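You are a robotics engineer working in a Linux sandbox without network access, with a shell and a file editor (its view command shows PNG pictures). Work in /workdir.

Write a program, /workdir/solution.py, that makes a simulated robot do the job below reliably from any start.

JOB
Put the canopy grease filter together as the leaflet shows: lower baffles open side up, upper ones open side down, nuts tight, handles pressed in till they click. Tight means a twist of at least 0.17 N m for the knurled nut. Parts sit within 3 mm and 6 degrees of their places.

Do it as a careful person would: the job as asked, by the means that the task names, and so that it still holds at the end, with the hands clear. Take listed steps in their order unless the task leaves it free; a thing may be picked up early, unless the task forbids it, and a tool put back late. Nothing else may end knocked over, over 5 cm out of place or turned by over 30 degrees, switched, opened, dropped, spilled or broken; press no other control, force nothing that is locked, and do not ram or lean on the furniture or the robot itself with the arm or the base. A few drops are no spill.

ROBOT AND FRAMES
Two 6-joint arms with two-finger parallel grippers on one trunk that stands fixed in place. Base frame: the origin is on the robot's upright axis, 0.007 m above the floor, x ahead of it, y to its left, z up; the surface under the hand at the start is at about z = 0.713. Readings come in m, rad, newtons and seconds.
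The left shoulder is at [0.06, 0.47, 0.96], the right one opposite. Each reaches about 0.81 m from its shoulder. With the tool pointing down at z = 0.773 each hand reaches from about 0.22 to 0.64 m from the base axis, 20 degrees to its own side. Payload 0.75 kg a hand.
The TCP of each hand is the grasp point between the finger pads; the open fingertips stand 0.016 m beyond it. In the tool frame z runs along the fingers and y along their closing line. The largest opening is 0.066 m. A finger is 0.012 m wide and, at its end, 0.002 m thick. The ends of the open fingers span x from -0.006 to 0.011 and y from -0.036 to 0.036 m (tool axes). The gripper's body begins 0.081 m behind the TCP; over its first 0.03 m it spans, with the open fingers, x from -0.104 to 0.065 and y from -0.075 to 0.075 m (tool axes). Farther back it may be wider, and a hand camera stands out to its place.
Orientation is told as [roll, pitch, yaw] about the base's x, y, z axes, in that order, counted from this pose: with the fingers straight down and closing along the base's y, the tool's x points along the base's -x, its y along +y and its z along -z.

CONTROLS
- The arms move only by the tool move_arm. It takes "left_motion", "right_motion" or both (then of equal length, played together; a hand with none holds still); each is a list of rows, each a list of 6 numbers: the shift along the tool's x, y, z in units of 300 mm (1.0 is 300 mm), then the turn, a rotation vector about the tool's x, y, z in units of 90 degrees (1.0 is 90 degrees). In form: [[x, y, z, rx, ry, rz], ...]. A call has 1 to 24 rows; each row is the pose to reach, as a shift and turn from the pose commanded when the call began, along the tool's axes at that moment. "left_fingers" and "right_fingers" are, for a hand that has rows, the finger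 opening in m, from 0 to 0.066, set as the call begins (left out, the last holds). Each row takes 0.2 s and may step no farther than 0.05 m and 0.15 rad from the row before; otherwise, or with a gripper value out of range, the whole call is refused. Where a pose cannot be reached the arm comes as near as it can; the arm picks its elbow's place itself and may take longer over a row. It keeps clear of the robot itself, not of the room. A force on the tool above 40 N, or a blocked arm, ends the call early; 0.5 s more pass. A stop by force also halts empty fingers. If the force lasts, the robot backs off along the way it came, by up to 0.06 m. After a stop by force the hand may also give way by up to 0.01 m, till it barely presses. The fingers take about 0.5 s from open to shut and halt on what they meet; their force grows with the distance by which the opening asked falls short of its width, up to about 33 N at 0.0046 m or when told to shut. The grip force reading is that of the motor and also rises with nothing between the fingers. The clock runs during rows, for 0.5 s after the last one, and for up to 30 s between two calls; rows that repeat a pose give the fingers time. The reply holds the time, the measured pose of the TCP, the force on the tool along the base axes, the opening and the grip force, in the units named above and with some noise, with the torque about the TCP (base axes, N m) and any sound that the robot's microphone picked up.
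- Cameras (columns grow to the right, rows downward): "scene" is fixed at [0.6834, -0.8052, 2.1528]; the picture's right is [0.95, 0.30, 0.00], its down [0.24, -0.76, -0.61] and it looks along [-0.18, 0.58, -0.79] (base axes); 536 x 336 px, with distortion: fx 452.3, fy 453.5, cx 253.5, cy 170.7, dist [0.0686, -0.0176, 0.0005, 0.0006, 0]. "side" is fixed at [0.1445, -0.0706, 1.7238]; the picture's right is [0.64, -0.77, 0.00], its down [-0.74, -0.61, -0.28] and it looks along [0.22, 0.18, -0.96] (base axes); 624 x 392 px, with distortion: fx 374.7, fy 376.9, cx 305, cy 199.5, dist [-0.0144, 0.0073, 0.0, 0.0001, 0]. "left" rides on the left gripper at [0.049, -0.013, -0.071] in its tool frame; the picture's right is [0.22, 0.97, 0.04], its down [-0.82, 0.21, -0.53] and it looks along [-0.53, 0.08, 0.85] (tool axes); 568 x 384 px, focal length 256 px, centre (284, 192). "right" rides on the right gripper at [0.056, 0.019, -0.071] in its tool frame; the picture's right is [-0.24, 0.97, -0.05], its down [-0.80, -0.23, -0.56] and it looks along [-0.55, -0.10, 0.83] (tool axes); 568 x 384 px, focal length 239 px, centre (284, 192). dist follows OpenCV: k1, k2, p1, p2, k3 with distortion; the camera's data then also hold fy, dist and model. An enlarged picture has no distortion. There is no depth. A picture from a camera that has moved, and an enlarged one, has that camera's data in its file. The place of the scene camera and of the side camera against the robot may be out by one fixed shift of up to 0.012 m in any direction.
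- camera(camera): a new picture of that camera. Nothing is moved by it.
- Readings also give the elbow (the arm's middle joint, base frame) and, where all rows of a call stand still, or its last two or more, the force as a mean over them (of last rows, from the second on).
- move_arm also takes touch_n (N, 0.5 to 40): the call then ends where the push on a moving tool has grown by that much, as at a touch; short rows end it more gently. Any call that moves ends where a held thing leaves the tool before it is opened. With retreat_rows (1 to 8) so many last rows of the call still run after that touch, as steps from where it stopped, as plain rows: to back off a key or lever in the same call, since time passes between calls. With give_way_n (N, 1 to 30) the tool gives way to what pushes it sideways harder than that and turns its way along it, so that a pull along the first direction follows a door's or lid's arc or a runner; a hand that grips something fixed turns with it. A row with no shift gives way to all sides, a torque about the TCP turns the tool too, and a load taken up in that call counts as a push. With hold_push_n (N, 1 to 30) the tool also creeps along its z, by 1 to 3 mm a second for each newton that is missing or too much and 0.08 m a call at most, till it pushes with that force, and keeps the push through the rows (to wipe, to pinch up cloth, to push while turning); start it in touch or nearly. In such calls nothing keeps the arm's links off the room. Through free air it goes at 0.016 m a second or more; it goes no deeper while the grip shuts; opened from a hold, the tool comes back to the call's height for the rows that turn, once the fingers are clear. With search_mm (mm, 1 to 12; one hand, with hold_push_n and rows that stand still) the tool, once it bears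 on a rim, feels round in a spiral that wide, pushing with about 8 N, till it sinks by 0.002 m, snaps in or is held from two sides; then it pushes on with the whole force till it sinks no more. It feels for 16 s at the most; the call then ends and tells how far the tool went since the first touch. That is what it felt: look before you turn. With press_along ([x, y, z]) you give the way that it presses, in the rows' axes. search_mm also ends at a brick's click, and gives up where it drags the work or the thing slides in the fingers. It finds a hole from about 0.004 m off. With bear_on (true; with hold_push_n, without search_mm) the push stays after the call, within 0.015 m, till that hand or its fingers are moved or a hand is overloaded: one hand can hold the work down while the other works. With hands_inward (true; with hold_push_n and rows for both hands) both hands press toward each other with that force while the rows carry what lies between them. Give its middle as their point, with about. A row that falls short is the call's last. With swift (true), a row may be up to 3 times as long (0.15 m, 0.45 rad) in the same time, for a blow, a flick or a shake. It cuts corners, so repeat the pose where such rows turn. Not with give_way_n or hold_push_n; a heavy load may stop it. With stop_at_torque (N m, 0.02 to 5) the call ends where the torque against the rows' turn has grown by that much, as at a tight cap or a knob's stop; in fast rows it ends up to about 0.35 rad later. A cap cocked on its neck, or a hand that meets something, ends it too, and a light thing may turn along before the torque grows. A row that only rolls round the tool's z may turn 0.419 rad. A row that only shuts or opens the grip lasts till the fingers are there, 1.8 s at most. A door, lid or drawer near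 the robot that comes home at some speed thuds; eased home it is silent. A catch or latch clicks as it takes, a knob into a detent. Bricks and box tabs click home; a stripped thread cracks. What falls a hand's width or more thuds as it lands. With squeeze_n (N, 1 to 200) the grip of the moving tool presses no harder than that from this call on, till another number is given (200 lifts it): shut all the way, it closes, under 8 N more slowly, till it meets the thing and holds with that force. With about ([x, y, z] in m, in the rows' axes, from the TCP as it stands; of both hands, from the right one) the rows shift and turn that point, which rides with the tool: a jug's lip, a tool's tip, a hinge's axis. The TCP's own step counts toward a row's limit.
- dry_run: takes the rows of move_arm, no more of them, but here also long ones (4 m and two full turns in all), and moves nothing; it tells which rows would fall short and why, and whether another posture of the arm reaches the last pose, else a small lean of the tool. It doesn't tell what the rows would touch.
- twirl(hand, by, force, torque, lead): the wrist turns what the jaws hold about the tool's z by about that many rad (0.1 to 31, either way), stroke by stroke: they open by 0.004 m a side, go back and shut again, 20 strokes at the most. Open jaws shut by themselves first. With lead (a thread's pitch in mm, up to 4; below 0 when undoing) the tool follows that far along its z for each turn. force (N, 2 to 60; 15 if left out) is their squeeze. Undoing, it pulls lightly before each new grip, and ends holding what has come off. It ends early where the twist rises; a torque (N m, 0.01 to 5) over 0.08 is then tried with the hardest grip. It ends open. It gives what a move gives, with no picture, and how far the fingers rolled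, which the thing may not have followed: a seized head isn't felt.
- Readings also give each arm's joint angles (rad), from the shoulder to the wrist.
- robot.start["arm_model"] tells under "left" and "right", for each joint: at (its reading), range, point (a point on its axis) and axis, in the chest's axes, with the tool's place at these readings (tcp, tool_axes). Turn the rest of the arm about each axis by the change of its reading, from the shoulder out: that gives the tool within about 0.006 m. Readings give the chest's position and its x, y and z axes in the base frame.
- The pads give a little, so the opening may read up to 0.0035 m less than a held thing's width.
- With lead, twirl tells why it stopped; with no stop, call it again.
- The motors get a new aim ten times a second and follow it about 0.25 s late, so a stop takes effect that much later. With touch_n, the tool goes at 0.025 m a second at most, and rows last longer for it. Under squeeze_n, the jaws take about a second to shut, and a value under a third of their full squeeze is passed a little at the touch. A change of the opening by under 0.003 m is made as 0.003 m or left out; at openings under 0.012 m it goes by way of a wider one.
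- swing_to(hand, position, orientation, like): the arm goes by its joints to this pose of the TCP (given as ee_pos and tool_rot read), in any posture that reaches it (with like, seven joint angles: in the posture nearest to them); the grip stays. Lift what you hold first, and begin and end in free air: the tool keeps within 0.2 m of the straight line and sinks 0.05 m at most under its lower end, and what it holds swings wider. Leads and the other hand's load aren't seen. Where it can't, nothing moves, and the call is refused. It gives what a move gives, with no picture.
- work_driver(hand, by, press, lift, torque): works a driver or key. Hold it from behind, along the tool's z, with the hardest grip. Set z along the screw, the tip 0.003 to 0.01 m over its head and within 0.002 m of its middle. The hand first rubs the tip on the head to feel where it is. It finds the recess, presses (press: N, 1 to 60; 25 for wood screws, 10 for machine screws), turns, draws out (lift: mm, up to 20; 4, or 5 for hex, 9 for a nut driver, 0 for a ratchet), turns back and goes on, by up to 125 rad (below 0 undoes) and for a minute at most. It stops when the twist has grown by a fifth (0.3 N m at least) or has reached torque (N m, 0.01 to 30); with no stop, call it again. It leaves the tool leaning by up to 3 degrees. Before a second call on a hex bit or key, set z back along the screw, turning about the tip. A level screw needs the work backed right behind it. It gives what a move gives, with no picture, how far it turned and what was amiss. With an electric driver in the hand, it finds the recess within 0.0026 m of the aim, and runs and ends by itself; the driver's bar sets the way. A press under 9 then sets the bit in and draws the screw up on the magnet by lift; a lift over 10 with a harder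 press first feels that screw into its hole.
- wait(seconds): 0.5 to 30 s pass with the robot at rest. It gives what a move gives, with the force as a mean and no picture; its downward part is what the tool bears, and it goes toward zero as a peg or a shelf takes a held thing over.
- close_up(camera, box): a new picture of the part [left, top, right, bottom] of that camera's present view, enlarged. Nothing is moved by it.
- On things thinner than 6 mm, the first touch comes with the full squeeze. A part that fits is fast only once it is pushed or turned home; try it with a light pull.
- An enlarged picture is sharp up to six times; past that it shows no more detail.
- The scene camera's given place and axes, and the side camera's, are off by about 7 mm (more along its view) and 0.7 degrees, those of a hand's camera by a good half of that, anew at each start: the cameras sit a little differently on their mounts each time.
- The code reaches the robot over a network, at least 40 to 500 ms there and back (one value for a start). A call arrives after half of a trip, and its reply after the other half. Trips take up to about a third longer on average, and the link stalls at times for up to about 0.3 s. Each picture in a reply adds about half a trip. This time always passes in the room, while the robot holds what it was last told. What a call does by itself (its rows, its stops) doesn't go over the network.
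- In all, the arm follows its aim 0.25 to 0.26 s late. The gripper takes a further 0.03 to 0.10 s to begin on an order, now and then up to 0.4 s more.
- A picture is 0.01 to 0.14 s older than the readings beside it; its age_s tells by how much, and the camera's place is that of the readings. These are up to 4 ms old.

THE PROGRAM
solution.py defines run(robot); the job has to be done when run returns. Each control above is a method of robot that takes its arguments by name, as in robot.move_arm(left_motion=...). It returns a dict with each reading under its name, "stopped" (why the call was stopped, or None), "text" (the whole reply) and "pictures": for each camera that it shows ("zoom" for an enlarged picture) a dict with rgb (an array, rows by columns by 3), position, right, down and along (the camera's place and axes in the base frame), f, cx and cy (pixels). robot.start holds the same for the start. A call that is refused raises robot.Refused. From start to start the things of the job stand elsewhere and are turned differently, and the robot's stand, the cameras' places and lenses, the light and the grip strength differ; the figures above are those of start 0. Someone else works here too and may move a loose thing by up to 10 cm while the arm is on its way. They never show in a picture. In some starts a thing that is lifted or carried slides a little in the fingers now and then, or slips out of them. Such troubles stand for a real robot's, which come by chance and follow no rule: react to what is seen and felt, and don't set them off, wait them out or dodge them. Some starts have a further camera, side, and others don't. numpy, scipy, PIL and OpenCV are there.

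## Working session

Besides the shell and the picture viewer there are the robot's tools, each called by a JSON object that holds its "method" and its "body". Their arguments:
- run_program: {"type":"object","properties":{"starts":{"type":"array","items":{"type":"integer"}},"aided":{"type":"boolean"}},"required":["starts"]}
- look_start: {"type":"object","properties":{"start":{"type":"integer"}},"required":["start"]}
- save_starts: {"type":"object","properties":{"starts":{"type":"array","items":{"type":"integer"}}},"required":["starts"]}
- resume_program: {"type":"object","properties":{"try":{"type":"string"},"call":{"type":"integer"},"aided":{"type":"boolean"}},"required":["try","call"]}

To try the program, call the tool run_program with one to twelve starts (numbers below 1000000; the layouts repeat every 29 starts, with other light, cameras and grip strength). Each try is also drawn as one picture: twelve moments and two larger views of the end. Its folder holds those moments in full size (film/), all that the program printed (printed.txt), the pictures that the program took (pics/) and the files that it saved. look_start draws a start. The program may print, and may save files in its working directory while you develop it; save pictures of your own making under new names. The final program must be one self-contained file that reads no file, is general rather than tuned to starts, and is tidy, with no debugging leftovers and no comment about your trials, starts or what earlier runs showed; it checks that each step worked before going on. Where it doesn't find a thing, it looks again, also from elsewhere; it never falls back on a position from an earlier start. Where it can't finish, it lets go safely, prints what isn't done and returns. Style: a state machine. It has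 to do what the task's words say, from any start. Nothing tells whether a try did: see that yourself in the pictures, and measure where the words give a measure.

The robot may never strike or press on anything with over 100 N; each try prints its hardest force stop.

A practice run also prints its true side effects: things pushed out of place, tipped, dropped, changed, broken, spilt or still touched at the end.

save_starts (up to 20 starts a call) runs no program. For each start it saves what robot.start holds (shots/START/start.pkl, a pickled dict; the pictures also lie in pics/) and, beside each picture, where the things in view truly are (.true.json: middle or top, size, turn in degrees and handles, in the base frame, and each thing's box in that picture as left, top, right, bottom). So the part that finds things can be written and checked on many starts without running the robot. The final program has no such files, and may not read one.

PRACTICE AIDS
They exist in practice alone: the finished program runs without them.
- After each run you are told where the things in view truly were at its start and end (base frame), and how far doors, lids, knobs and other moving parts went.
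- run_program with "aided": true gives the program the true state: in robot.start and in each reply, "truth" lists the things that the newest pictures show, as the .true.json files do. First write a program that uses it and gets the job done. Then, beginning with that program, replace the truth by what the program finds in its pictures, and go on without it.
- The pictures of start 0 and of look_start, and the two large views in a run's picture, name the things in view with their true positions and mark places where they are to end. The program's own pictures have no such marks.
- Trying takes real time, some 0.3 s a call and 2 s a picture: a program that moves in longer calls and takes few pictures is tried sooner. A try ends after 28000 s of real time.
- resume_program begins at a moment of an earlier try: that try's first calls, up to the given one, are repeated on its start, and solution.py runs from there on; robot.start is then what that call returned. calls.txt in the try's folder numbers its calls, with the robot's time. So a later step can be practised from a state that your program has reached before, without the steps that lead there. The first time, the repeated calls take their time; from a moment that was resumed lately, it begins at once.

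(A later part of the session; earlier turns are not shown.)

View /workdir/tmp/a.png

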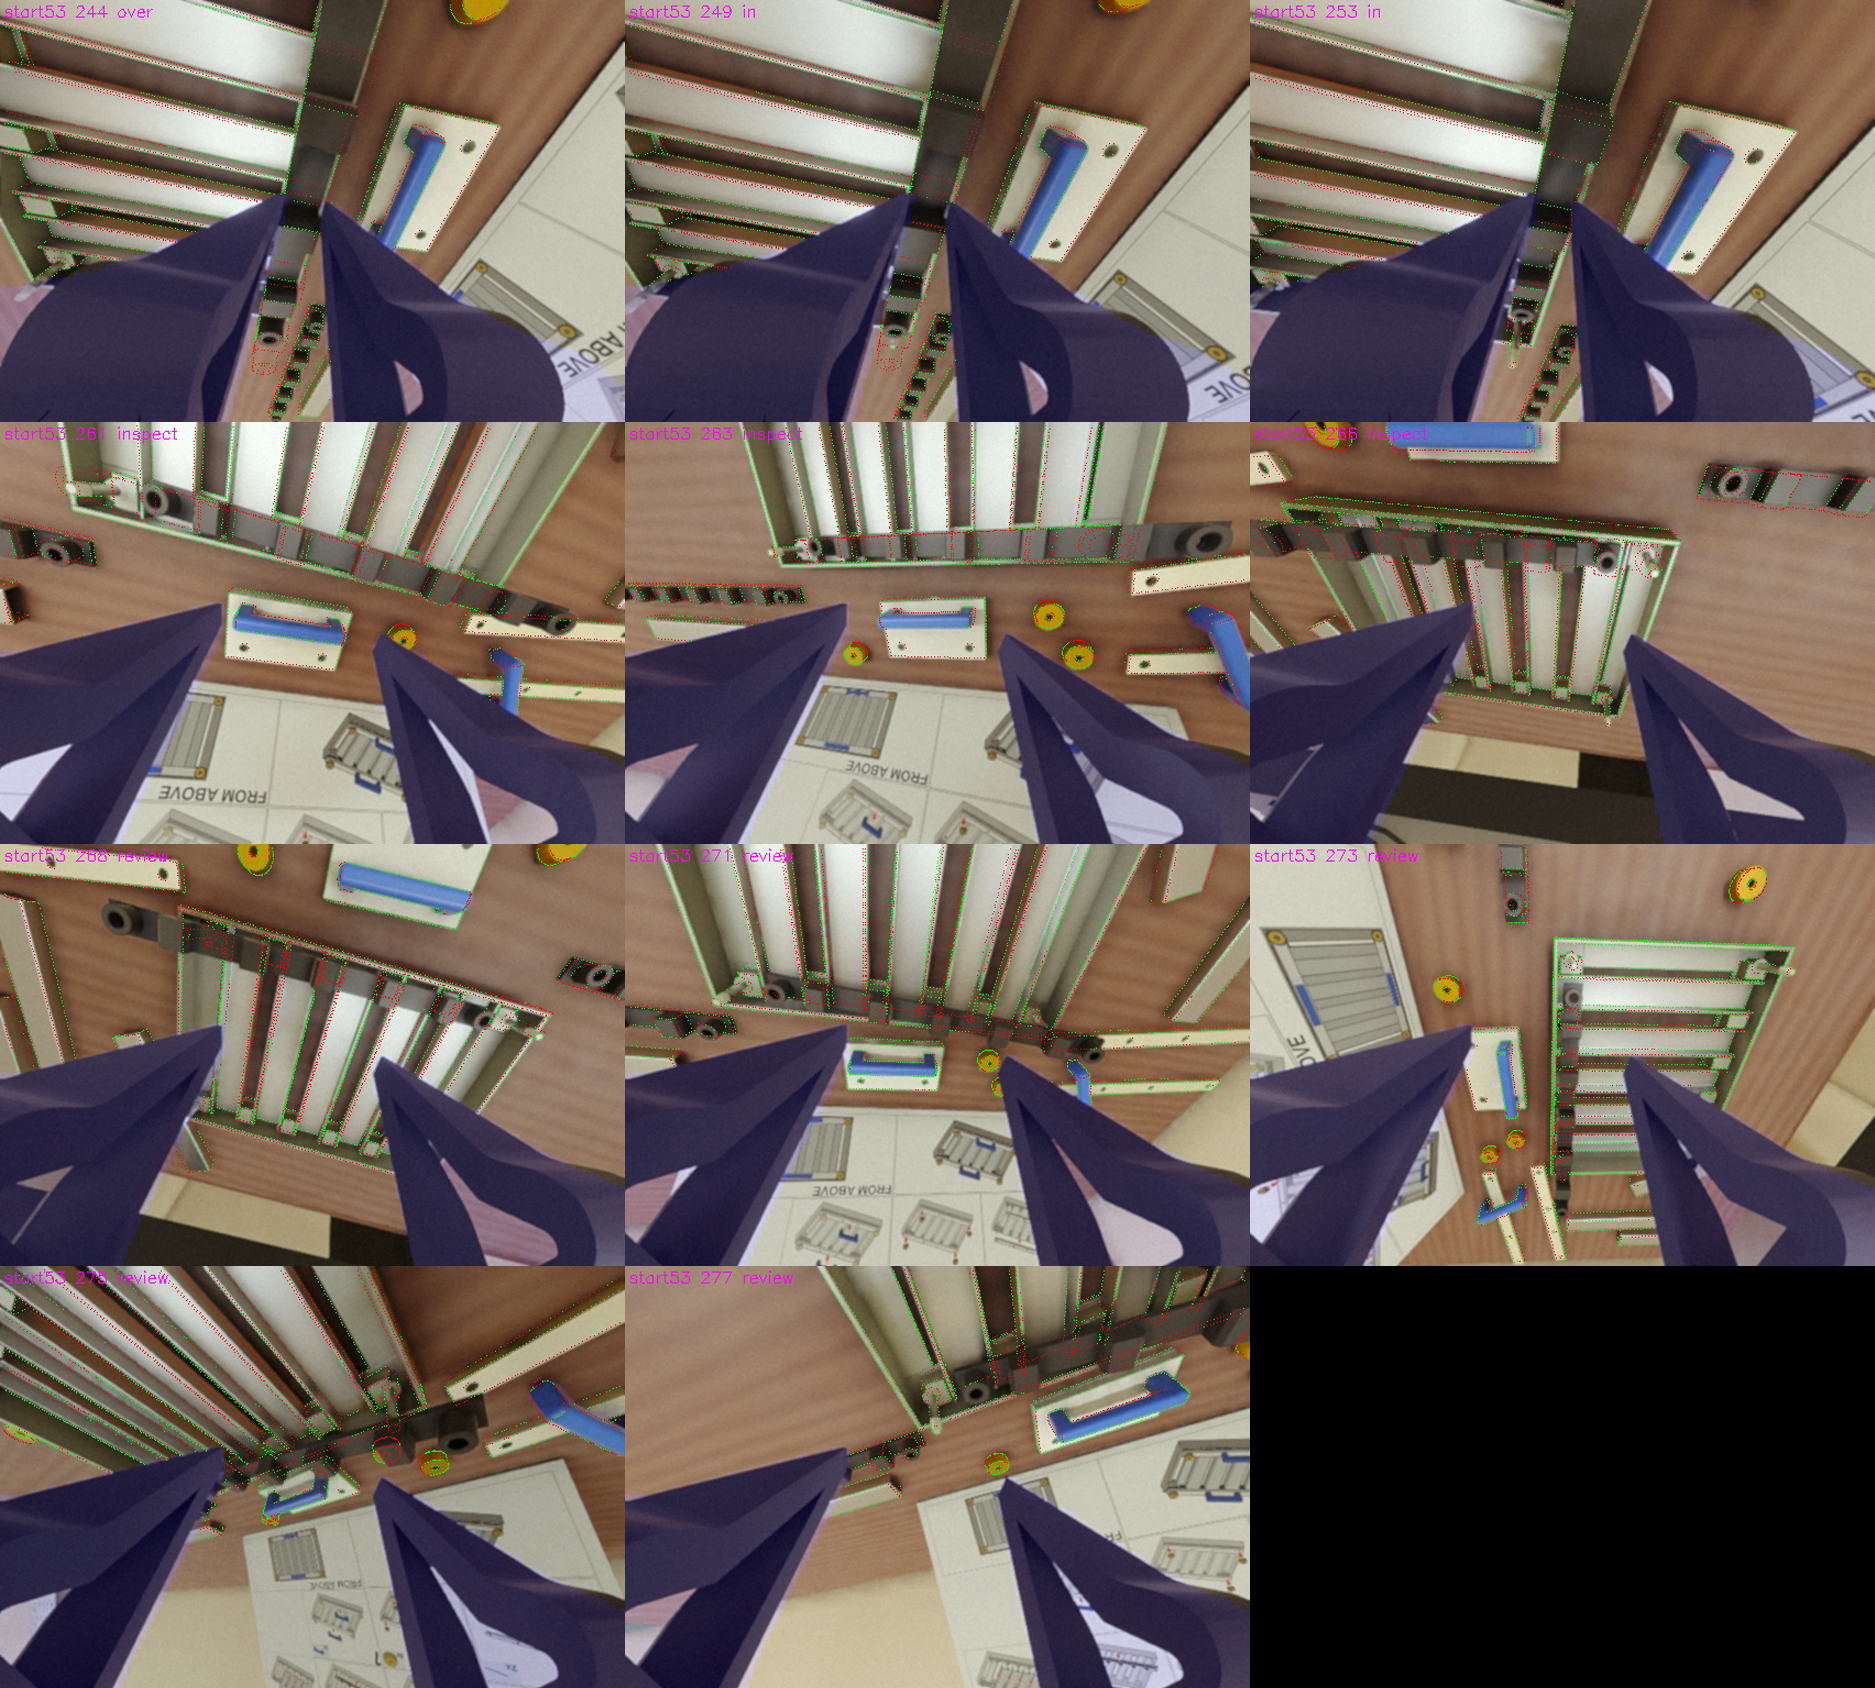

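```bash
cd /workdir && ls && wc -l src/*.py && cat mk.sh mkf.sh && cat e5.py
```

```text
__pycache__
dev_head.py
dev_tail.py
dims.pkl
e0.py
e10.py
e11.py
e12.py
e13.py
e14.py
e3.py
e4.py
e5.py
e6.py
e7.py
e8.py
e9.py
ed.py
fitdims.py
g.sh
head.txt
lb.sh
lg.sh
lib0.py
lp.sh
mk.sh
mkf.sh
mkx.sh
mont.py
old
pics
resume.txt
runs
shots
show.py
showlog.py
solution.py
src
start0
sv.py
t13.py
t14.py
t15.py
t16.py
t17.py
t18.py
t19.py
t20.py
t21.py
t22.py
t23.py
t24.py
t25.py
t26.py
t27.py
t28.py
t29.py
t30.py
t31.py
t32.py
t33.py
t34.py
t35.py
t36.py
tmp
xarm.py
xbase.py
xcalls.py
xck.py
xcol.py
xcr.py
xcrop.py
xdims.py
xdrop.py
xdry.py
xfr.py
xh.py
xhd.py
xhf.py
xhl.py
xin.py
xkin.py
xld.py
xnd.py
xnut.py
xnut2.py
xpl.py
xplot.py
xrev.py
xsn.py
xth.py
xtxt.py
xv.py
   128 src/10_geom.py
   139 src/20_shape.py
    99 src/30_parts.py
   315 src/40_vision.py
   247 src/50_find.py
   316 src/55_table.py
   315 src/60_arm.py
   184 src/70_survey.py
   294 src/75_plan.py
   118 src/80_handle.py
   355 src/85_fit.py
   275 src/90_job.py
    10 src/95_run.py
  2795 total
cat dev_head.py src/*.py dev_tail.py e0.py "$@" > solution.py
cat head.txt src/*.py | grep -v '#dev$' > solution.py
python -m py_compile solution.py; grep -n 'DEV\|#dev' solution.py; python -m pyflakes solution.py 2>/dev/null; wc solution.py
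MORE = 2
def main(robot):
    J, state = begin(robot)
    J.__dict__.setdefault('setbacks', 0); J.__dict__.setdefault('moves', 0); J.views = J.views or []
    out = []; stop = len(J.table.fitted) + MORE if robot.start["t"] > 1 else 99
    while state:
        try: state = state()
        except (Trouble, robot.Refused) as t:
            out.append('%d %s' % (DEV['n'], ('DROP ' + J.part.kind) if 'slipped' in str(t) else str(t)[4:44])); state = J.after(t)
            if len(out) > 24 or J.setbacks > 7 or len(J.table.fitted) >= stop: state = J.report
        if len(J.table.fitted) >= stop and state and state.__name__ == 'choose': state = J.finish
        if state and state.__name__ in ('choose', 'review'): snap(); checkpoint(J, state)
    builtins.print('; '.join(out)); builtins.print('FITTED', len(J.table.fitted))
```

```bash
cd /workdir && cat src/70_survey.py
```

```text
# ---------------------------------------------------------------------------
# Looking round with the hand cameras.
# ---------------------------------------------------------------------------

def grid(low, high, level, spacing):
    x, y = np.meshgrid(*[np.arange(a + spacing / 2, b, spacing) for a, b in zip(low, high)])
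    return np.c_[x.ravel(), y.ravel(), np.full(x.size, level)]


class Surveyor:
    def __init__(self, robot):
        self.robot = robot
        self.left, self.right = self.arms = Arm(robot, "left"), Arm(robot, "right")
        self.table = Table(Body("frame", pose([0.4, 0.1, ROUGH_LEVEL])))
        self.views, self.misses = [], []
        DEV['bodies'] = lambda: self.table.bodies  #dev

    def other(self, arm):
        return self.right if arm is self.left else self.left

    def park(self, arm):
        place = pose(arm.shoulder + [0.26, 0, 0.04], DOWN)
        if norm(step_between(arm.pose, place)[:3]) > 0.03:
            arm.move(*self.route(arm, place))

    def watch(self, arm, points):
        """A picture of these points from afar, taken by a hand that stays where it is parked."""
        middle = points.mean(0)
        facing = rot_z(np.angle((middle - arm.pose[:3, 3]) @ [1, 1j, 0]))
        lean, roll = np.array(list(itertools.product(np.arange(0, 1, 0.1), np.arange(-0.6, 0.7, 0.2)))).T
        places = np.r_[[arm.pose], pose(arm.pose[:3, 3], facing @ rot_y(-lean) @ rot_z(roll) @ DOWN)]
        pixels = arm.lens.project(apply(arm.told_mount, carried(np.linalg.inv(places @ arm.mount), points)))
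        worth = 10 * arm.lens.shows(pixels, 20).mean(1) - np.abs(arm.inverse(places) - arm.joints).max(1)
        best = np.where(arm.leeway(places) > 0.05, worth, -np.inf).argmax()
        if best or arm.opening < WIDE_OPEN - 2 * MM:
            arm.move(places[best], rest=2, fingers=WIDE_OPEN)
        return arm.look(middle, np.clip((arm.lens.size / np.ptp(pixels[best], axis=0)).min(), 1, 6))

    def route(self, arm, place):
        """Poses that lead up, over everything and down to this one. The load is kept low, with room for its ends to droop."""
        table, load = self.table, [arm.load, *arm.load.riders] if arm.load else []
        skin = np.concatenate([[arm.tip], *(part.skin for part in load)])
        skin = apply(inv(arm.pose), skin - np.outer(np.clip(0.25 * norm(skin - arm.tip) - 12 * MM, 0, 12 * MM), UP))
        highest = max(body.corners[:, 2].max() for body in table.bodies if body not in load)
        options = []
        for attempt in range(-3 if load else 0, 40):
            height = highest + 15 * MM + 11 * MM * min(attempt, 0)
            start, end = (raised(p, max(0, height - apply(p, skin)[:, 2].min())) for p in (arm.pose, place))
            middle = arm.forward(np.array(arm.path([start, end])[len(arm.path([start])):]))
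            detour = RANDOM.normal(size=3) * (0.02 + 0.002 * attempt)
            via = [shifted(middle[len(middle) * k // 3], [*detour[:2], abs(detour[2]) / 2]) for k in (1, 2) if attempt > 0]
            if load and arm.load.kind == "nut" and table.fitted and attempt <= 0:
                corners = table.way_round(start[:3, 3], end[:3, 3])
                via = [pose([*corner[:2], start[2, 3]], middle[len(middle) * (k + 1) // (len(corners) + 1), :3, :3])
                       for k, corner in enumerate(corners)]
            places = arm.forward(np.array(arm.path([start, *via, end], 0.015)[len(arm.path([start], 0.015)) - 1:]))
            points = carried(places, skin)
            room = np.minimum(table.distance(points, load), points[..., 2] - table.level).min(1)
            room = np.minimum(room, table.clearance(places, arm.opening, load))
            options.append((room.min(), [start, *via, end, place]))
            if room.min() > (13 * MM if attempt < 0 else min(10 * MM, room[0] - MM, room[-1] - MM)):
                return options[-1][1]
        print('route', round(max(o[0] for o in options) / MM), room[[0, -1]] / MM)  #dev
        return max(options, key=lambda option: option[0])[1]

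    def look_at(self, points, weights=1.0, arms=None, roll=None, lean=None, heights=(0.11, 0.22), earlier=()):
        """Takes a picture from the safe pose that shows the points best, and otherwise than the earlier views."""
        options, count = [], 900
        for arm in arms or self.arms:
            places = np.tile(np.eye(4), (count, 1, 1))
            spots = RANDOM.choice(points, count, p=None if np.isscalar(weights) else weights / weights.sum())
            places[:, :3, 3] = spots + RANDOM.uniform(-0.17, 0.17, (count, 3))
            places[:, 2, 3] = self.table.level + RANDOM.uniform(*heights, count)
            rolls = RANDOM.uniform(-2.8, 2.8, count) if roll is None else RANDOM.normal(roll, 0.15, count)
            scatter = RANDOM.normal(size=(count, 3)) * [0.22, 0.22, 0]
            outward = np.angle((places[:, :3, 3] - arm.shoulder) @ [1, 1j, 0])
            places[:, :3, :3] = (Rotation.from_rotvec(np.outer(outward, UP))
                                 * Rotation.from_rotvec(scatter + (0 if lean is None else lean))
                                 * Rotation.from_rotvec(np.outer(rolls, UP))).as_matrix() @ DOWN
            safe = arm.leeway(places) > 0.1
            safe[safe] = self.table.room(carried(places[safe], HULL + WIDE_OPEN * HULL_OPENING)).min(1) > 0.03
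            safe[safe] = self.table.clearance(places[safe], WIDE_OPEN) > 0.015
            if not safe.any():
                continue
            places, cameras = places[safe], places[safe] @ arm.mount
            seen = arm.lens.shows(arm.lens.project(apply(arm.told_mount, carried(np.linalg.inv(cameras), points))), 10)
            worth = (seen * weights * sharpness(cameras[:, None], arm.lens.focal, points)).sum(1)
            worth *= 1 - 0.05 * np.abs(arm.inverse(places) - arm.joints).max(1) - 0.6 * (lean is not None) * norm(scatter[safe])
            for view in earlier:
                worth *= 1 - 0.4 * np.exp(-(norm(cameras[:, :3, 3] - view.pose[:3, 3]) / 0.1) ** 2)
            options.append((worth.max(), arm, places[worth.argmax()]))
        if not options:
            raise Trouble("no hand can see that place")
        _, arm, place = max(options, key=lambda option: option[0])
        self.travel(arm, place, fingers=WIDE_OPEN)
        return arm.look()

    def travel(self, arm, place, **options):
        self.park(self.other(arm))
        arm.move(*self.route(arm, place), rest=1, **options)
        arm.settle(place, (15, 15), tries=2)

    def find_frame(self):
        """Finds the frame roughly, in the scene camera's picture or else in a hand camera's."""
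        for arm in self.arms[::-1]:
            self.park(arm)
        frame, scene = self.table.frame, View(self.robot.start["pictures"]["scene"])
        for attempt in range(10):
            spot = frame.pose[:3, 3] + RANDOM.normal(size=3) * [0.03, 0.1, 0] * (attempt > 0)
            if attempt % 3:
                view = self.look_at(grid(spot[:2] - 0.15, spot[:2] + 0.15, ROUGH_LEVEL, 0.06), heights=(0.18, 0.26))
            else:
                zoom = norm(spot - scene.pose[:3, 3]) / scene.focal / (1.7 * MM)
                view = close_up(self.robot, "scene", scene.size, scene.project(spot), max(zoom, 1))
            for _, place in Evidence([view], WORK_LOW, WORK_HIGH, ROUGH_LEVEL).matches(Body("frame", pose(ROUGH_LEVEL * UP)), 4):
                body = Body("frame", place)
                share, count = locate([view], [body], Unknown(body, spread(12, [2, 2, 3])))
                print("frame", attempt, round(share, 2), count)  #dev
                if share > 0.52 and count > 200:
                    frame.pose = pose(view.on_level(view.project(body.pose[:3, 3]), ROUGH_LEVEL),
                                      rot_z(wrap(heading(body.pose), np.pi)))
                    return
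        raise Trouble("the frame is not in sight")

    def calibrate(self):
        """Finds each camera's mount and each arm's joint offsets from views of the frame."""
        frame, views = self.table.frame, []
        calibration = Calibration(self.arms, frame)
        rim = np.array([(x, y, 20) for x in (-90, 90) for y in (-130, -45, 45, 130)]) * MM
        postures = [(0, 0, 0), (-1, 0.3, -0.1), (-1.8, -0.2, -0.3), (-0.4, -0.3, -0.4), (0.8, 0.3, -0.3), (1.8, -0.2, 0)]
        for arm in self.arms:
            mounted, good = False, 0
            for roll, *lean in postures * 3:
                view = self.look_at(apply(frame.pose, rim), arms=[arm], roll=roll, lean=np.r_[lean, 0], heights=(0.11, 0.17))
                if not mounted:
                    mounted = arm.find_mount()
                    view.free = arm.unmasked(view, arm.opening)
                if mounted and calibration.take_in(view):
                    views.append(view)
                    good += 1
                    if good == len(postures):
                        break
            if good < 4:
                raise Trouble(f"the {arm.name} hand's camera could not be calibrated")
        calibration = Calibration(self.arms, frame)
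        for view in views:
            calibration.take_in(view)
        for view in views:
            view.pose = view.arm.forward(view.readings + view.arm.offsets) @ view.arm.mount
        self.table.level, self.views = frame.pose[2, 3], views
        print('offsets', self.left.offsets / DEG, self.right.offsets / DEG, frame.pose[:3, 3] / MM)  #dev

    def sweep(self, views, points, arms, most, times=1):
        """Adds views till the points have been seen well, or no more of them can be."""
        for _ in range(most):
            cover = coverage(views, points)
            if (cover < times).mean() < 0.03:
                break
            views.append(self.look_at(points, np.exp(-1.5 * cover), arms, earlier=views))

    def check_faces(self, views):
        """Makes sure which way up the loose baffles lie, from more views if that doesn't tally with the leaflet."""
        table = self.table
        for enough in (1, 2, 3, 0):
            unsure = [baffle for baffle in table.of_kind("baffle") if table.check_face(views, baffle) < enough]
            if sum(body.kind == "baffle" and body.upright for body in table.bodies) == len(STEPS[0].seats):
                return
            views += [self.look_at(baffle.core, earlier=views) for baffle in unsure]

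    def survey(self):
        """Looks over the table till the whole kit is found."""
        table = self.table
        points = grid(WORK_LOW + 0.04, WORK_HIGH - [0.08, 0.04], table.level, 0.035)
        self.sweep(self.views, points[points[:, 1] < 0], [self.right], 7)
        self.sweep(self.views, points[points[:, 1] > 0], [self.left], 7)
        for attempt in range(6):
            table.find(self.views, WORK_LOW, WORK_HIGH, anyhow=attempt > 2)
            if not any(map(table.missing, KIT)):
                break
            self.sweep(self.views, points[table.room(points) > 0], self.arms, 4, 2 + attempt)
        table.find_bounds(self.views)
        self.check_faces(self.views)
```

```bash
cd /workdir && cat src/80_handle.py
```

```text
# ---------------------------------------------------------------------------
# Handling one part: taking it and putting it down.
# ---------------------------------------------------------------------------

class Handler(Planner):
    def hover(self, arm, place):
        """Looks at what the fingers would take at this pose, from just over it."""
        self.travel(arm, raised(place, 45 * MM * place[2, 2] ** 2), fingers=WIDE_OPEN)
        DEV['tag'] = 'pick'  #dev
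        return arm.look()

    def grip(self, arm, part, grasp):
        width = width_in(part, grasp)
        place = part.pose @ grasp
        room = self.table.clearance(place, width, self.with_riders(part))
        gap = np.clip(room / 2, 1.5 * MM, min(6 * MM, (WIDE_OPEN - width) / 2))
        above = raised(place, part.top_near(apply(place, TIP)) - apply(place, TIP)[2] + 8 * MM)
        arm.move(above, pace=0.012, rest=1, fingers=width + 2 * gap)
        arm.settle(above, (min(gap / MM / 2, 1 if part.kind == "nut" else 2), 3))
        a = DEV['settle']  #dev
        arm.move(place, pace=0.006, rest=1)
        arm.settle(place, (1 if part.kind in ("nut", "handle") else 3, 1), tries=3)
        self.misses.append(place)
        if arm.miss(place, [TIP]).max() > 5 * MM:
            print('missed', step_between(place, arm.pose) / SC, arm.push)  #dev
            raise Trouble(f"the fingers don't get round the {part.kind}")
        arm.move(rest=1, fingers=0)
        print('take', arm.name, part.kind, 'room', round(room / MM, 1), a, DEV['settle'], 'w', arm.opening / MM, arm.push, step_between(place, arm.pose) / SC)  #dev
        if not -4.5 * MM < arm.opening - width < 2.5 * MM:
            arm.move(rest=1, fingers=arm.opening + 2 * gap)
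            raise Trouble(f"the {part.kind} is not between the fingers")
        self.misses.pop()
        across = place[:3, 1]
        arm.grasp = inv(shifted(part.pose, across * (across @ (arm.tip - apply(place, TIP))))) @ arm.pose

    def take(self, arm, part, grasp):
        view = self.hover(arm, part.pose @ grasp)
        if not self.table.confirm(part, [view]):
            self.misses.append(part.pose @ grasp)
            raise Trouble(f"the {part.kind} is not where it was")
        if part.kind == "nut" and abs(part.pose[2, 2]) > 0.95 and self.table.shows_collar(view, part) == part.upright:
            part.pose = flipped(part)
            raise Rethink("the nut lies on its other face")
        if not np.isfinite(self.effort(arm, (part.pose @ grasp)[None], part, 1.5 * MM, play=0)[0]):
            raise Rethink(f"the {part.kind} can't be taken that way")
        self.grip(arm, part, grasp)
        part.riders = {rider: inv(part.pose) @ rider.pose for rider in self.with_riders(part)[1:]}
        arm.load = part

    def lift(self, arm):
        arm.rise(25 * MM)
        arm.load.clicked = False
        self.check_load(arm, arm.look())

    def find_load(self, arm, view):
        """Finds how the part sits in the fingers: as before, unless the view clearly shows that it slid."""
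        part, before, results = arm.load, arm.grasp, []
        for handicap, shift, twist, enough in ((0, [1, 0.3, 0.4], [0.5, 0.4, 0.3], 0.9), (0.06, [3, 0.4, 2.5], [3, 4, 1], 0.55),
                                               (0.12, [10, 0.6, 4], [5, 12, 2], 0)):
            part.pose = arm.pose @ inv(before)
            doubt = spread(shift, np.multiply(twist, 0.3 if part.kind in ("nut", "handle") else 1), arm.pose[:3, :3])
            share, _ = locate([view], [part], Unknown(part, doubt, arm.tip), part.riders, 300 * shift[0] + 200)
            ends = 0.35 * likeness([view], part, ()) if part.kind == "baffle" else 0
            results.append((share - handicap, ends, part.pose))
            if share > enough:
                break
        share, _, place = max(results, key=lambda result: result[0] + result[1])
        part.move_to(place if share > 0.35 else arm.pose @ inv(before))
        arm.grasp = inv(part.pose) @ arm.pose
        print('load', np.array([r[0] for r in results]), _, step_between(np.eye(4), before @ inv(arm.grasp)) / SC)  #dev
        return share > 0.25

    def check_load(self, arm, view):
        if not self.find_load(arm, view):
            raise Trouble(f"the {arm.load.kind} does not show in the fingers")

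    def let_go(self, arm):
        arm.load = None
        arm.move(rest=2, fingers=max(arm.opening + 10 * MM, 20 * MM))
        arm.rise(35 * MM, -arm.pose[:3, 2])

    def put_down(self, arm, spot):
        part = arm.load
        self.travel(arm, raised(spot @ arm.grasp, 14 * MM))
        DEV['tag'] = 'put'  #dev
        self.find_load(arm, arm.look())
        arm.settle(raised(spot @ arm.grasp, 12 * MM), (3, 2.5))
        arm.move(spot @ arm.grasp, pace=0.005, rest=1)
        arm.settle(spot @ arm.grasp, (5, 2), tries=1)
        part.move_to(pose([*part.pose[:2, 3], spot[2, 3]], spot[:3, :3]))
        self.let_go(arm)

    def drag(self, part, arm, place, shift):
        """Bears lightly on a part with the shut fingertips and slides it."""
        bearing = inv(part.pose) @ place
        self.misses.append(place)
        if not self.table.confirm(part, [self.hover(arm, place)]):
            raise Trouble(f"the {part.kind} is not where it was")
        place = part.pose @ bearing
        arm.move(raised(place, 16 * MM), pace=0.012, rest=1, fingers=0)
        depth = min(4 + 3 * len(self.misses), 13) * MM
        arm.touch_down(place, depth)
        start = arm.tip
        arm.move(arm.dipped(shifted(place, shift), depth), pace=0.004, rest=1)
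        print('dragged', shift / MM, (arm.tip - start) / MM, arm.push)  #dev
        part.pose = shifted(part.pose, (arm.tip - start) * [1, 1, 0])
        arm.rise(35 * MM)

    def unload(self, arm):
        """Lowers the load onto whatever is under it and lets go."""
        drops = np.arange(0, 0.3, 2 * MM)
        points = arm.load.skin - drops[:, None, None] * UP
        room = np.minimum(self.table.distance(points, [arm.load, *arm.load.riders]), points[..., 2] - self.table.level)
        arm.load = None
        arm.move(raised(arm.pose, -drops[(room.min(1) < 2 * MM).argmax()]), pace=0.006, rest=1)
        self.let_go(arm)
```

```bash
cd /workdir && cat src/10_geom.py src/20_shape.py src/30_parts.py
```

```text
import collections
import copy
import functools
import itertools
import re

import cv2
import numpy as np
from scipy.linalg import block_diag
from scipy.ndimage import map_coordinates
from scipy.spatial.transform import Rotation

cv2.setNumThreads(1)

MM = 0.001
DEG = np.pi / 180
UP = np.array([0.0, 0.0, 1.0])
RANDOM = np.random.default_rng(0)


# ---------------------------------------------------------------------------
# Rigid motions. A pose is a 4 x 4 matrix; a step is a shift and a rotation
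# vector, both along the base axes, about the pose's own origin.
# ---------------------------------------------------------------------------

def turn(vector):
    vector = np.asarray(vector, float)
    return cv2.Rodrigues(vector)[0] if vector.ndim == 1 else Rotation.from_rotvec(vector).as_matrix()


def turn_vector(matrix):
    return Rotation.from_matrix(matrix).as_rotvec()


def rot_x(angle):
    return turn(np.multiply.outer(angle, [1, 0, 0]))


def rot_y(angle):
    return turn(np.multiply.outer(angle, [0, 1, 0]))


def rot_z(angle):
    return turn(np.multiply.outer(angle, [0, 0, 1]))


def pose(position=(0, 0, 0), rotation=np.eye(3)):
    result = np.zeros((*np.broadcast_shapes(np.shape(position)[:-1], np.shape(rotation)[:-2]), 4, 4))
    result[..., :3, :3], result[..., :3, 3], result[..., 3, 3] = rotation, position, 1
    return result


def inv(place):
    return pose(-place[:3, :3].T @ place[:3, 3], place[:3, :3].T)


def apply(place, points):
    return np.asarray(points, float) @ place[:3, :3].T + place[:3, 3]


def carried(places, points):
    """The points as each of many poses would carry them."""
    return np.asarray(points) @ places[..., :3, :3].swapaxes(-1, -2) + places[..., None, :3, 3]


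def stepped(place, step):
    return pose(place[:3, 3] + step[:3], turn(step[3:]) @ place[:3, :3])


def step_between(start, end):
    return np.r_[end[:3, 3] - start[:3, 3], turn_vector(end[:3, :3] @ start[:3, :3].T)]


def shifted(place, shift):
    return pose(place[:3, 3] + shift, place[:3, :3])


def raised(place, height):
    return shifted(place, height * UP)


def heading(place):
    return np.arctan2(place[1, 0], place[0, 0])


def righting(up):
    """The least turn that brings this direction upright."""
    axis = cross(up, UP) + [1e-9, 0, 0]
    return turn(unit(axis) * np.arctan2(norm(axis), up[..., 2])[..., None])


def levelled(rotation):
    """The nearest rotation that has one of its axes upright."""
    axis = np.abs(rotation[2]).argmax()
    return righting(rotation[:, axis] * np.sign(rotation[2, axis])) @ rotation


def wrap(angle, period=2 * np.pi):
    return (angle + period / 2) % period - period / 2


def norm(vectors):
    return np.sqrt((np.asarray(vectors) ** 2).sum(-1))


def unit(vectors):
    return vectors / np.maximum(norm(vectors), 1e-12)[..., None]


def cross(a, b):
    return np.stack([a[..., 1] * b[..., 2] - a[..., 2] * b[..., 1],
                     a[..., 2] * b[..., 0] - a[..., 0] * b[..., 2],
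                     a[..., 0] * b[..., 1] - a[..., 1] * b[..., 0]], -1)


def lever(offset):
    """Maps a step about one point to the same motion told about point + offset."""
    x, y, z = offset
    result = np.eye(6)
    result[:3, 3:] = [[0, z, -y], [-z, 0, x], [y, -x, 0]]
    return result


def spread(shift_mm, turn_deg, axes=None):
    """Covariance of a step, from its standard deviations along the given axes."""
    sigma = np.r_[np.ones(3) * shift_mm * MM, np.ones(3) * turn_deg * DEG]
    root = np.kron(np.eye(2), np.eye(3) if axes is None else axes) * sigma
    return root @ root.T


# ---------------------------------------------------------------------------
# Shapes: unions of convex prisms, with sample points along their real edges.
# ---------------------------------------------------------------------------

class Prism:
    """A convex outline (mm, counter-clockwise) drawn out along one axis; it may taper to another."""

    def __init__(self, outline, low, high, axis=2, smooth=False, taper=None):
        order = [(axis + 1) % 3, (axis + 2) % 3, axis]
        bottom, top = np.zeros((2, len(outline), 3))
        bottom[:, order] = np.c_[np.array(outline), np.full(len(outline), low)] * MM
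        top[:, order] = np.c_[np.array(outline if taper is None else taper), np.full(len(outline), high)] * MM
        cap = np.eye(3)[axis]
        sides = unit(cross(np.roll(bottom, -1, 0) - bottom, top - bottom))
        self.corners = np.r_[bottom, top]
        self.bounds = self.corners.min(0), self.corners.max(0)
        self.normals = np.r_[sides, [cap, -cap]]
        self.offsets = np.r_[(sides * bottom).sum(1), high * MM, -low * MM]
        self.square = np.abs(self.normals).max(1).min() > 0.9999
        self.edges = []
        for i, side in enumerate(sides):
            j = (i + 1) % len(sides)
            self.edges += [(bottom[i], bottom[j], side, -cap, False),
                           (top[i], top[j], side, cap, False),
                           (bottom[i], top[i], side, sides[i - 1], smooth)]

    def contains(self, points):
        return (points @ self.normals.T < self.offsets).all(-1)


def box(x, y, z):
    (x0, x1), (y0, y1) = sorted(x), sorted(y)
    return Prism([(x0, y0), (x1, y0), (x1, y1), (x0, y1)], *sorted(z))


def circle(x, y, radius, count):
    angles = (np.arange(count) + 0.5) * 2 * np.pi / count
    radius = radius * 1.5 / (0.5 + np.cos(np.pi / count))
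    return np.c_[x + radius * np.cos(angles), y + radius * np.sin(angles)]


def cylinder(x, y, radius, z, count=12):
    return Prism(circle(x, y, radius, count), *z, smooth=True)


def hole(x, y, radius, z, facing=1):
    rim = np.c_[circle(x, y, radius, 12), np.full(12, z)] * MM
    inward = unit(np.array([x, y, z]) * MM - (rim + np.roll(rim, -1, 0)) / 2)
    return [(a, b, facing * UP, unit(facing * UP + 0.01 * side), False)
            for a, b, side in zip(rim, np.roll(rim, -1, 0), inward)]


def tooth(middle, width, low, high, bevel):
    left, right = middle - width / 2, middle + width / 2
    return np.array([(left, low), (right, low), (right, high - bevel), (right - bevel, high),
                     (left + bevel, high), (left, high - bevel)])


def chamfered(x, y, cut):
    (x0, x1), (y0, y1) = x, y
    return [(x0 + cut, y0), (x1 - cut, y0), (x1, y0 + cut), (x1, y1 - cut),
            (x1 - cut, y1), (x0 + cut, y1), (x0, y1 - cut), (x0, y0 + cut)]


class Shape:
    """A rounded shape shows no edges but its silhouette; the bulk is what a hand has to keep clear of."""

    def __init__(self, solids, holes=(), spacing=1.5 * MM, rounded=False, bulk=None):
        self.solids = solids
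        corners = np.concatenate([s.corners for s in solids])
        self.low, self.high = corners.min(0), corners.max(0)
        self.corners = np.array(list(itertools.product(*zip(self.low, self.high))))
        self.boxes = np.float32([s.bounds for s in solids])
        self.bulk = np.float32([s.bounds for s in bulk] if bulk else [(self.low, self.high)])
        edges = [e for s in solids for e in s.edges]
        solid_edges = len(edges)
        edges += [e for rim in holes for e in rim]
        start, end, first, second, smooth = map(np.array, zip(*edges))
        counts = np.maximum(1, np.round(norm(end - start) / spacing)).astype(int)
        edge = np.repeat(np.arange(len(edges)), counts)
        share = np.concatenate([(np.arange(n) + 0.5) / n for n in counts])
        points = start[edge] + share[:, None] * (end - start)[edge]
        along = unit(end - start)[edge]
        real = (edge >= solid_edges) | self.creased(points, first[edge], cross(along, first[edge]))
        self.edge, self.share = edge[real], share[real]
        self.start, self.end = start, end
        self.points, self.along = points[real], along[real]
        self.first, self.second, self.smooth = first[self.edge], second[self.edge], smooth[self.edge] | rounded

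    def creased(self, points, u, v):
        """False where the union of the solids is flat or closed round an edge."""
        angles = (np.arange(16) + 0.5) * np.pi / 8
        ring = points[:, None] + 0.1 * MM * (np.cos(angles)[:, None] * u[:, None]
                                             + np.sin(angles)[:, None] * v[:, None])
        inside = np.zeros(ring.shape[:2], bool)
        for solid, (low, high) in zip(self.solids, self.boxes):
            near = ((points > low - MM) & (points < high + MM)).all(1)
            inside[near] |= solid.contains(ring[near])
        return inside.sum(1) % 8 != 0

    def hides(self, points, eye):
        """Which points are hidden from the eye; all in the shape's own axes."""
        hidden = np.zeros(len(points), bool)
        rays = unit(eye - points) + 1e-9
        points = points + 0.4 * MM * rays
        a, b = (self.low - points) / rays, (self.high - points) / rays
        near = np.flatnonzero(np.maximum(np.minimum(a, b).max(1), 0) < np.maximum(a, b).min(1))
        if not len(near):
            return hidden
        points, rays = points[near], rays[near]
        enter, leave = np.float32(0), np.float32(9)
        for k, (start, ray) in enumerate(zip(points.T.astype(np.float32), rays.T.astype(np.float32))):
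            a, b = (self.boxes[:, :, k].T[:, :, None] - start) / ray
            enter, leave = np.maximum(enter, np.minimum(a, b)), np.minimum(leave, np.maximum(a, b))
        for solid, struck in zip(self.solids, leave - enter > 0.1 * MM):
            index = np.flatnonzero(struck)
            if len(index) and not solid.square:
                rate = rays[index] @ solid.normals.T
                reach = (solid.offsets - points[index] @ solid.normals.T) / rate
                depth = np.where(rate > 0, reach, 9).min(1) - np.where(rate < 0, reach, 0).max(1)
                index = index[depth > 0.1 * MM]
            hidden[near[index]] = True
        return hidden

    def distance(self, points):
        """How far points lie from the bulk; below zero inside."""
        def from_box(points, low, high):
            x, y, z = (np.maximum(low[k] - points[..., k], points[..., k] - high[k]) for k in range(3))
            outside = np.sqrt(np.maximum(x, 0) ** 2 + np.maximum(y, 0) ** 2 + np.maximum(z, 0) ** 2)
            return outside + np.minimum(np.maximum(np.maximum(x, y), z), 0)

        result = from_box(points, self.low, self.high)
        near = result < 25 * MM
        if len(self.bulk) > 1 and near.any():
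            points = points[near]
            result[near] = np.min([from_box(points, *bounds) for bounds in self.bulk], 0)
        return result


# ---------------------------------------------------------------------------
# The kit, in mm. Each part has its origin under its middle and its length
# along x; the frame has its baffles along x.
# ---------------------------------------------------------------------------

SIDES = (-1, 1)
PITCH = 48
WALL = 27.7
STUD_X, STUD_Y, STUD_TOP = 85, 125, 50.5
PIN_X = 35
COLLAR = 7.7


def frame_shape():
    main, details, rows = [], [], []
    for a in SIDES:
        main += [box((a * 100, a * 97), (-142, 142), (0, WALL)), box((-100, 100), (a * 142, a * 139), (0, WALL)),
                 box((a * 73, a * 100), (-142, 142), (0, 2)), box((-100, 100), (a * 118, a * 142), (0, 2))]
        main += [cylinder(a * STUD_X, b * STUD_Y, 3, (16, STUD_TOP - 1)) for b in SIDES]
        details += [cylinder(a * STUD_X, b * STUD_Y, 6.1, (2, 16)) for b in SIDES]
        details += [Prism(tooth((k - 2.5) * PITCH, 16.4, 2, 15.2, 2), *sorted((a * 76, a * 94)), axis=0)
                    for k in range(6)]
        rows.append(box((a * 76, a * 94), (-130, 130), (0, 15.2)))
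    return Shape(main + details, bulk=main + rows)


def baffle_shape():
    wall = np.array([(13.9, 0.3), (14.75, 0.3), (15, 14), (13.9, 14)])
    return Shape([box((-96.2, 96.2), (-13.9, 13.9), (0.3, 1.1))] + [Prism(wall[::a] * [a, 1], -96.2, 96.2, axis=0) for a in SIDES])


def comb_shape():
    teeth = [Prism(tooth((k - 2) * PITCH, 16.4, 4, 17.6, 2)[::-1, ::-1], -9, 9, axis=1) for k in range(5)]
    sleeves = [cylinder(a * STUD_Y, 0, 7.8, (4, 18), 16) for a in SIDES]
    return Shape([box((-137, 137), (-9, 9), (0, 4)), *teeth, *sleeves],
                 [hole(a * STUD_Y, 0, 4.1, 18) for a in SIDES])


def strip_shape():
    return Shape([box((-137, 137), (-9, 9), (0, 8))],
                 [hole(a * x, 0, radius, 8) for a in SIDES for x, radius in ((STUD_Y, 3.75), (PIN_X, 3.5))])


def nut_shape():
    head = Prism(circle(0, 0, 11.5, 24), 3.7, 13.5, smooth=True, taper=circle(0, 0, 10.85, 24))
    shoulder = Prism(circle(0, 0, COLLAR, 24), 3, 3.7, smooth=True, taper=circle(0, 0, 11.5, 24))
    return Shape([head, shoulder, cylinder(0, 0, COLLAR, (0, 3), 24)],
                 [hole(0, 0, 3.15, 13.5), hole(0, 0, 3, 0, -1)], 0.8 * MM)


def handle_shape():
    section, end = chamfered((-5.6, 5.6), (16.4, 28), 2.2), chamfered((-3.7, 3.7), (18.3, 26.1), 1.1)
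    bar = [Prism(section, -39.4, 39.4, 0), Prism(section, 39.4, 41.3, 0, taper=end), Prism(end, -41.3, -39.4, 0, taper=section)]
    posts = [Prism(chamfered((a * PIN_X - 5.8, a * PIN_X + 5.8), (-5.6, 5.6), 0.9), 0.9, 19) for a in SIDES]
    pins = [cylinder(a * PIN_X, 0, 2.8, (-5.8, 0.9)) for a in SIDES]
    points = [Prism(circle(a * PIN_X, 0, 2, 12), -6.6, -5.8, taper=circle(a * PIN_X, 0, 2.8, 12)) for a in SIDES]
    return Shape(bar + posts + pins + points, spacing=MM, rounded=True, bulk=bar + posts + pins)


def block_shape():
    return Shape([box((-50, 50), (-30, 30), (0, 10))], [hole(a * PIN_X, b * 18, 4, 10) for a in SIDES for b in SIDES])


def finger_shape(opening, sections):
    """Both fingers in the tool's axes; a section gives z, the ends in x, and the faces in y."""
    def outline(section, side):
        _, x0, x1, *faces = section
        y0, y1 = sorted(side * (y + opening / 2 / MM) for y in faces)
        return [(x0, y0), (x1, y0), (x1, y1), (x0, y1)]

    return Shape([Prism(outline(back, side), back[0], front[0], taper=outline(front, side))
                  for side in SIDES for front, back in zip(sections, sections[1:])], spacing=0.7 * MM, rounded=True)


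FINGER = [(16, -1.5, 8.45, -0.08, 1.6), (-30, -17.75, 17.3, 4.4, 22.4), (-43, -22.5, 22, 5.5, 28),
          (-52, -26, 29, 6, 30), (-81, -36, 29, 7, 36)]

SHAPES = {"frame": frame_shape(), "baffle": baffle_shape(), "comb": comb_shape(), "strip": strip_shape(),
          "nut": nut_shape(), "handle": handle_shape(), "block": block_shape()}

UPSIDE_DOWN = pose([0, 0, 14 * MM], rot_x(np.pi))


def seat_at(x, y, z, degrees=0):
    return pose(np.array([x, y, z]) * MM, rot_z(degrees * DEG))


# The leaflet's steps. Over its seat, a part meets its guides at the entry height, is held down to the
# release height, and counts as being in when it is seen below the last height.
Step = collections.namedtuple("Step", "name kind seats entry release allowance")
STEPS = [Step(name, kind, seats, *np.multiply(heights, MM)) for name, kind, seats, heights in (
    ("lower baffles", "baffle", [seat_at(0, k * PITCH, 3) for k in range(-2, 3)], (25, 1, 7)),
    ("combs", "comb", [seat_at(a * STUD_X, 0, 17, 90) for a in SIDES], (34, 5, 5)),
    ("upper baffles", "baffle", [seat_at(0, (k + 0.5) * PITCH, 21) @ UPSIDE_DOWN for k in range(-2, 2)], (14, 0, 4.5)),
    ("clamp strips", "strip", [seat_at(a * STUD_X, 0, 35, 90) for a in SIDES], (16, 1, 3.5)),
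    ("nuts", "nut", [seat_at(a * STUD_X, b * STUD_Y, 44) for a in SIDES for b in SIDES], (7.5, 7, 10.5)),
    ("handles", "handle", [seat_at(a * STUD_X, 0, 43, 90) for a in SIDES], (6.5, 2.5, 5)))]
```

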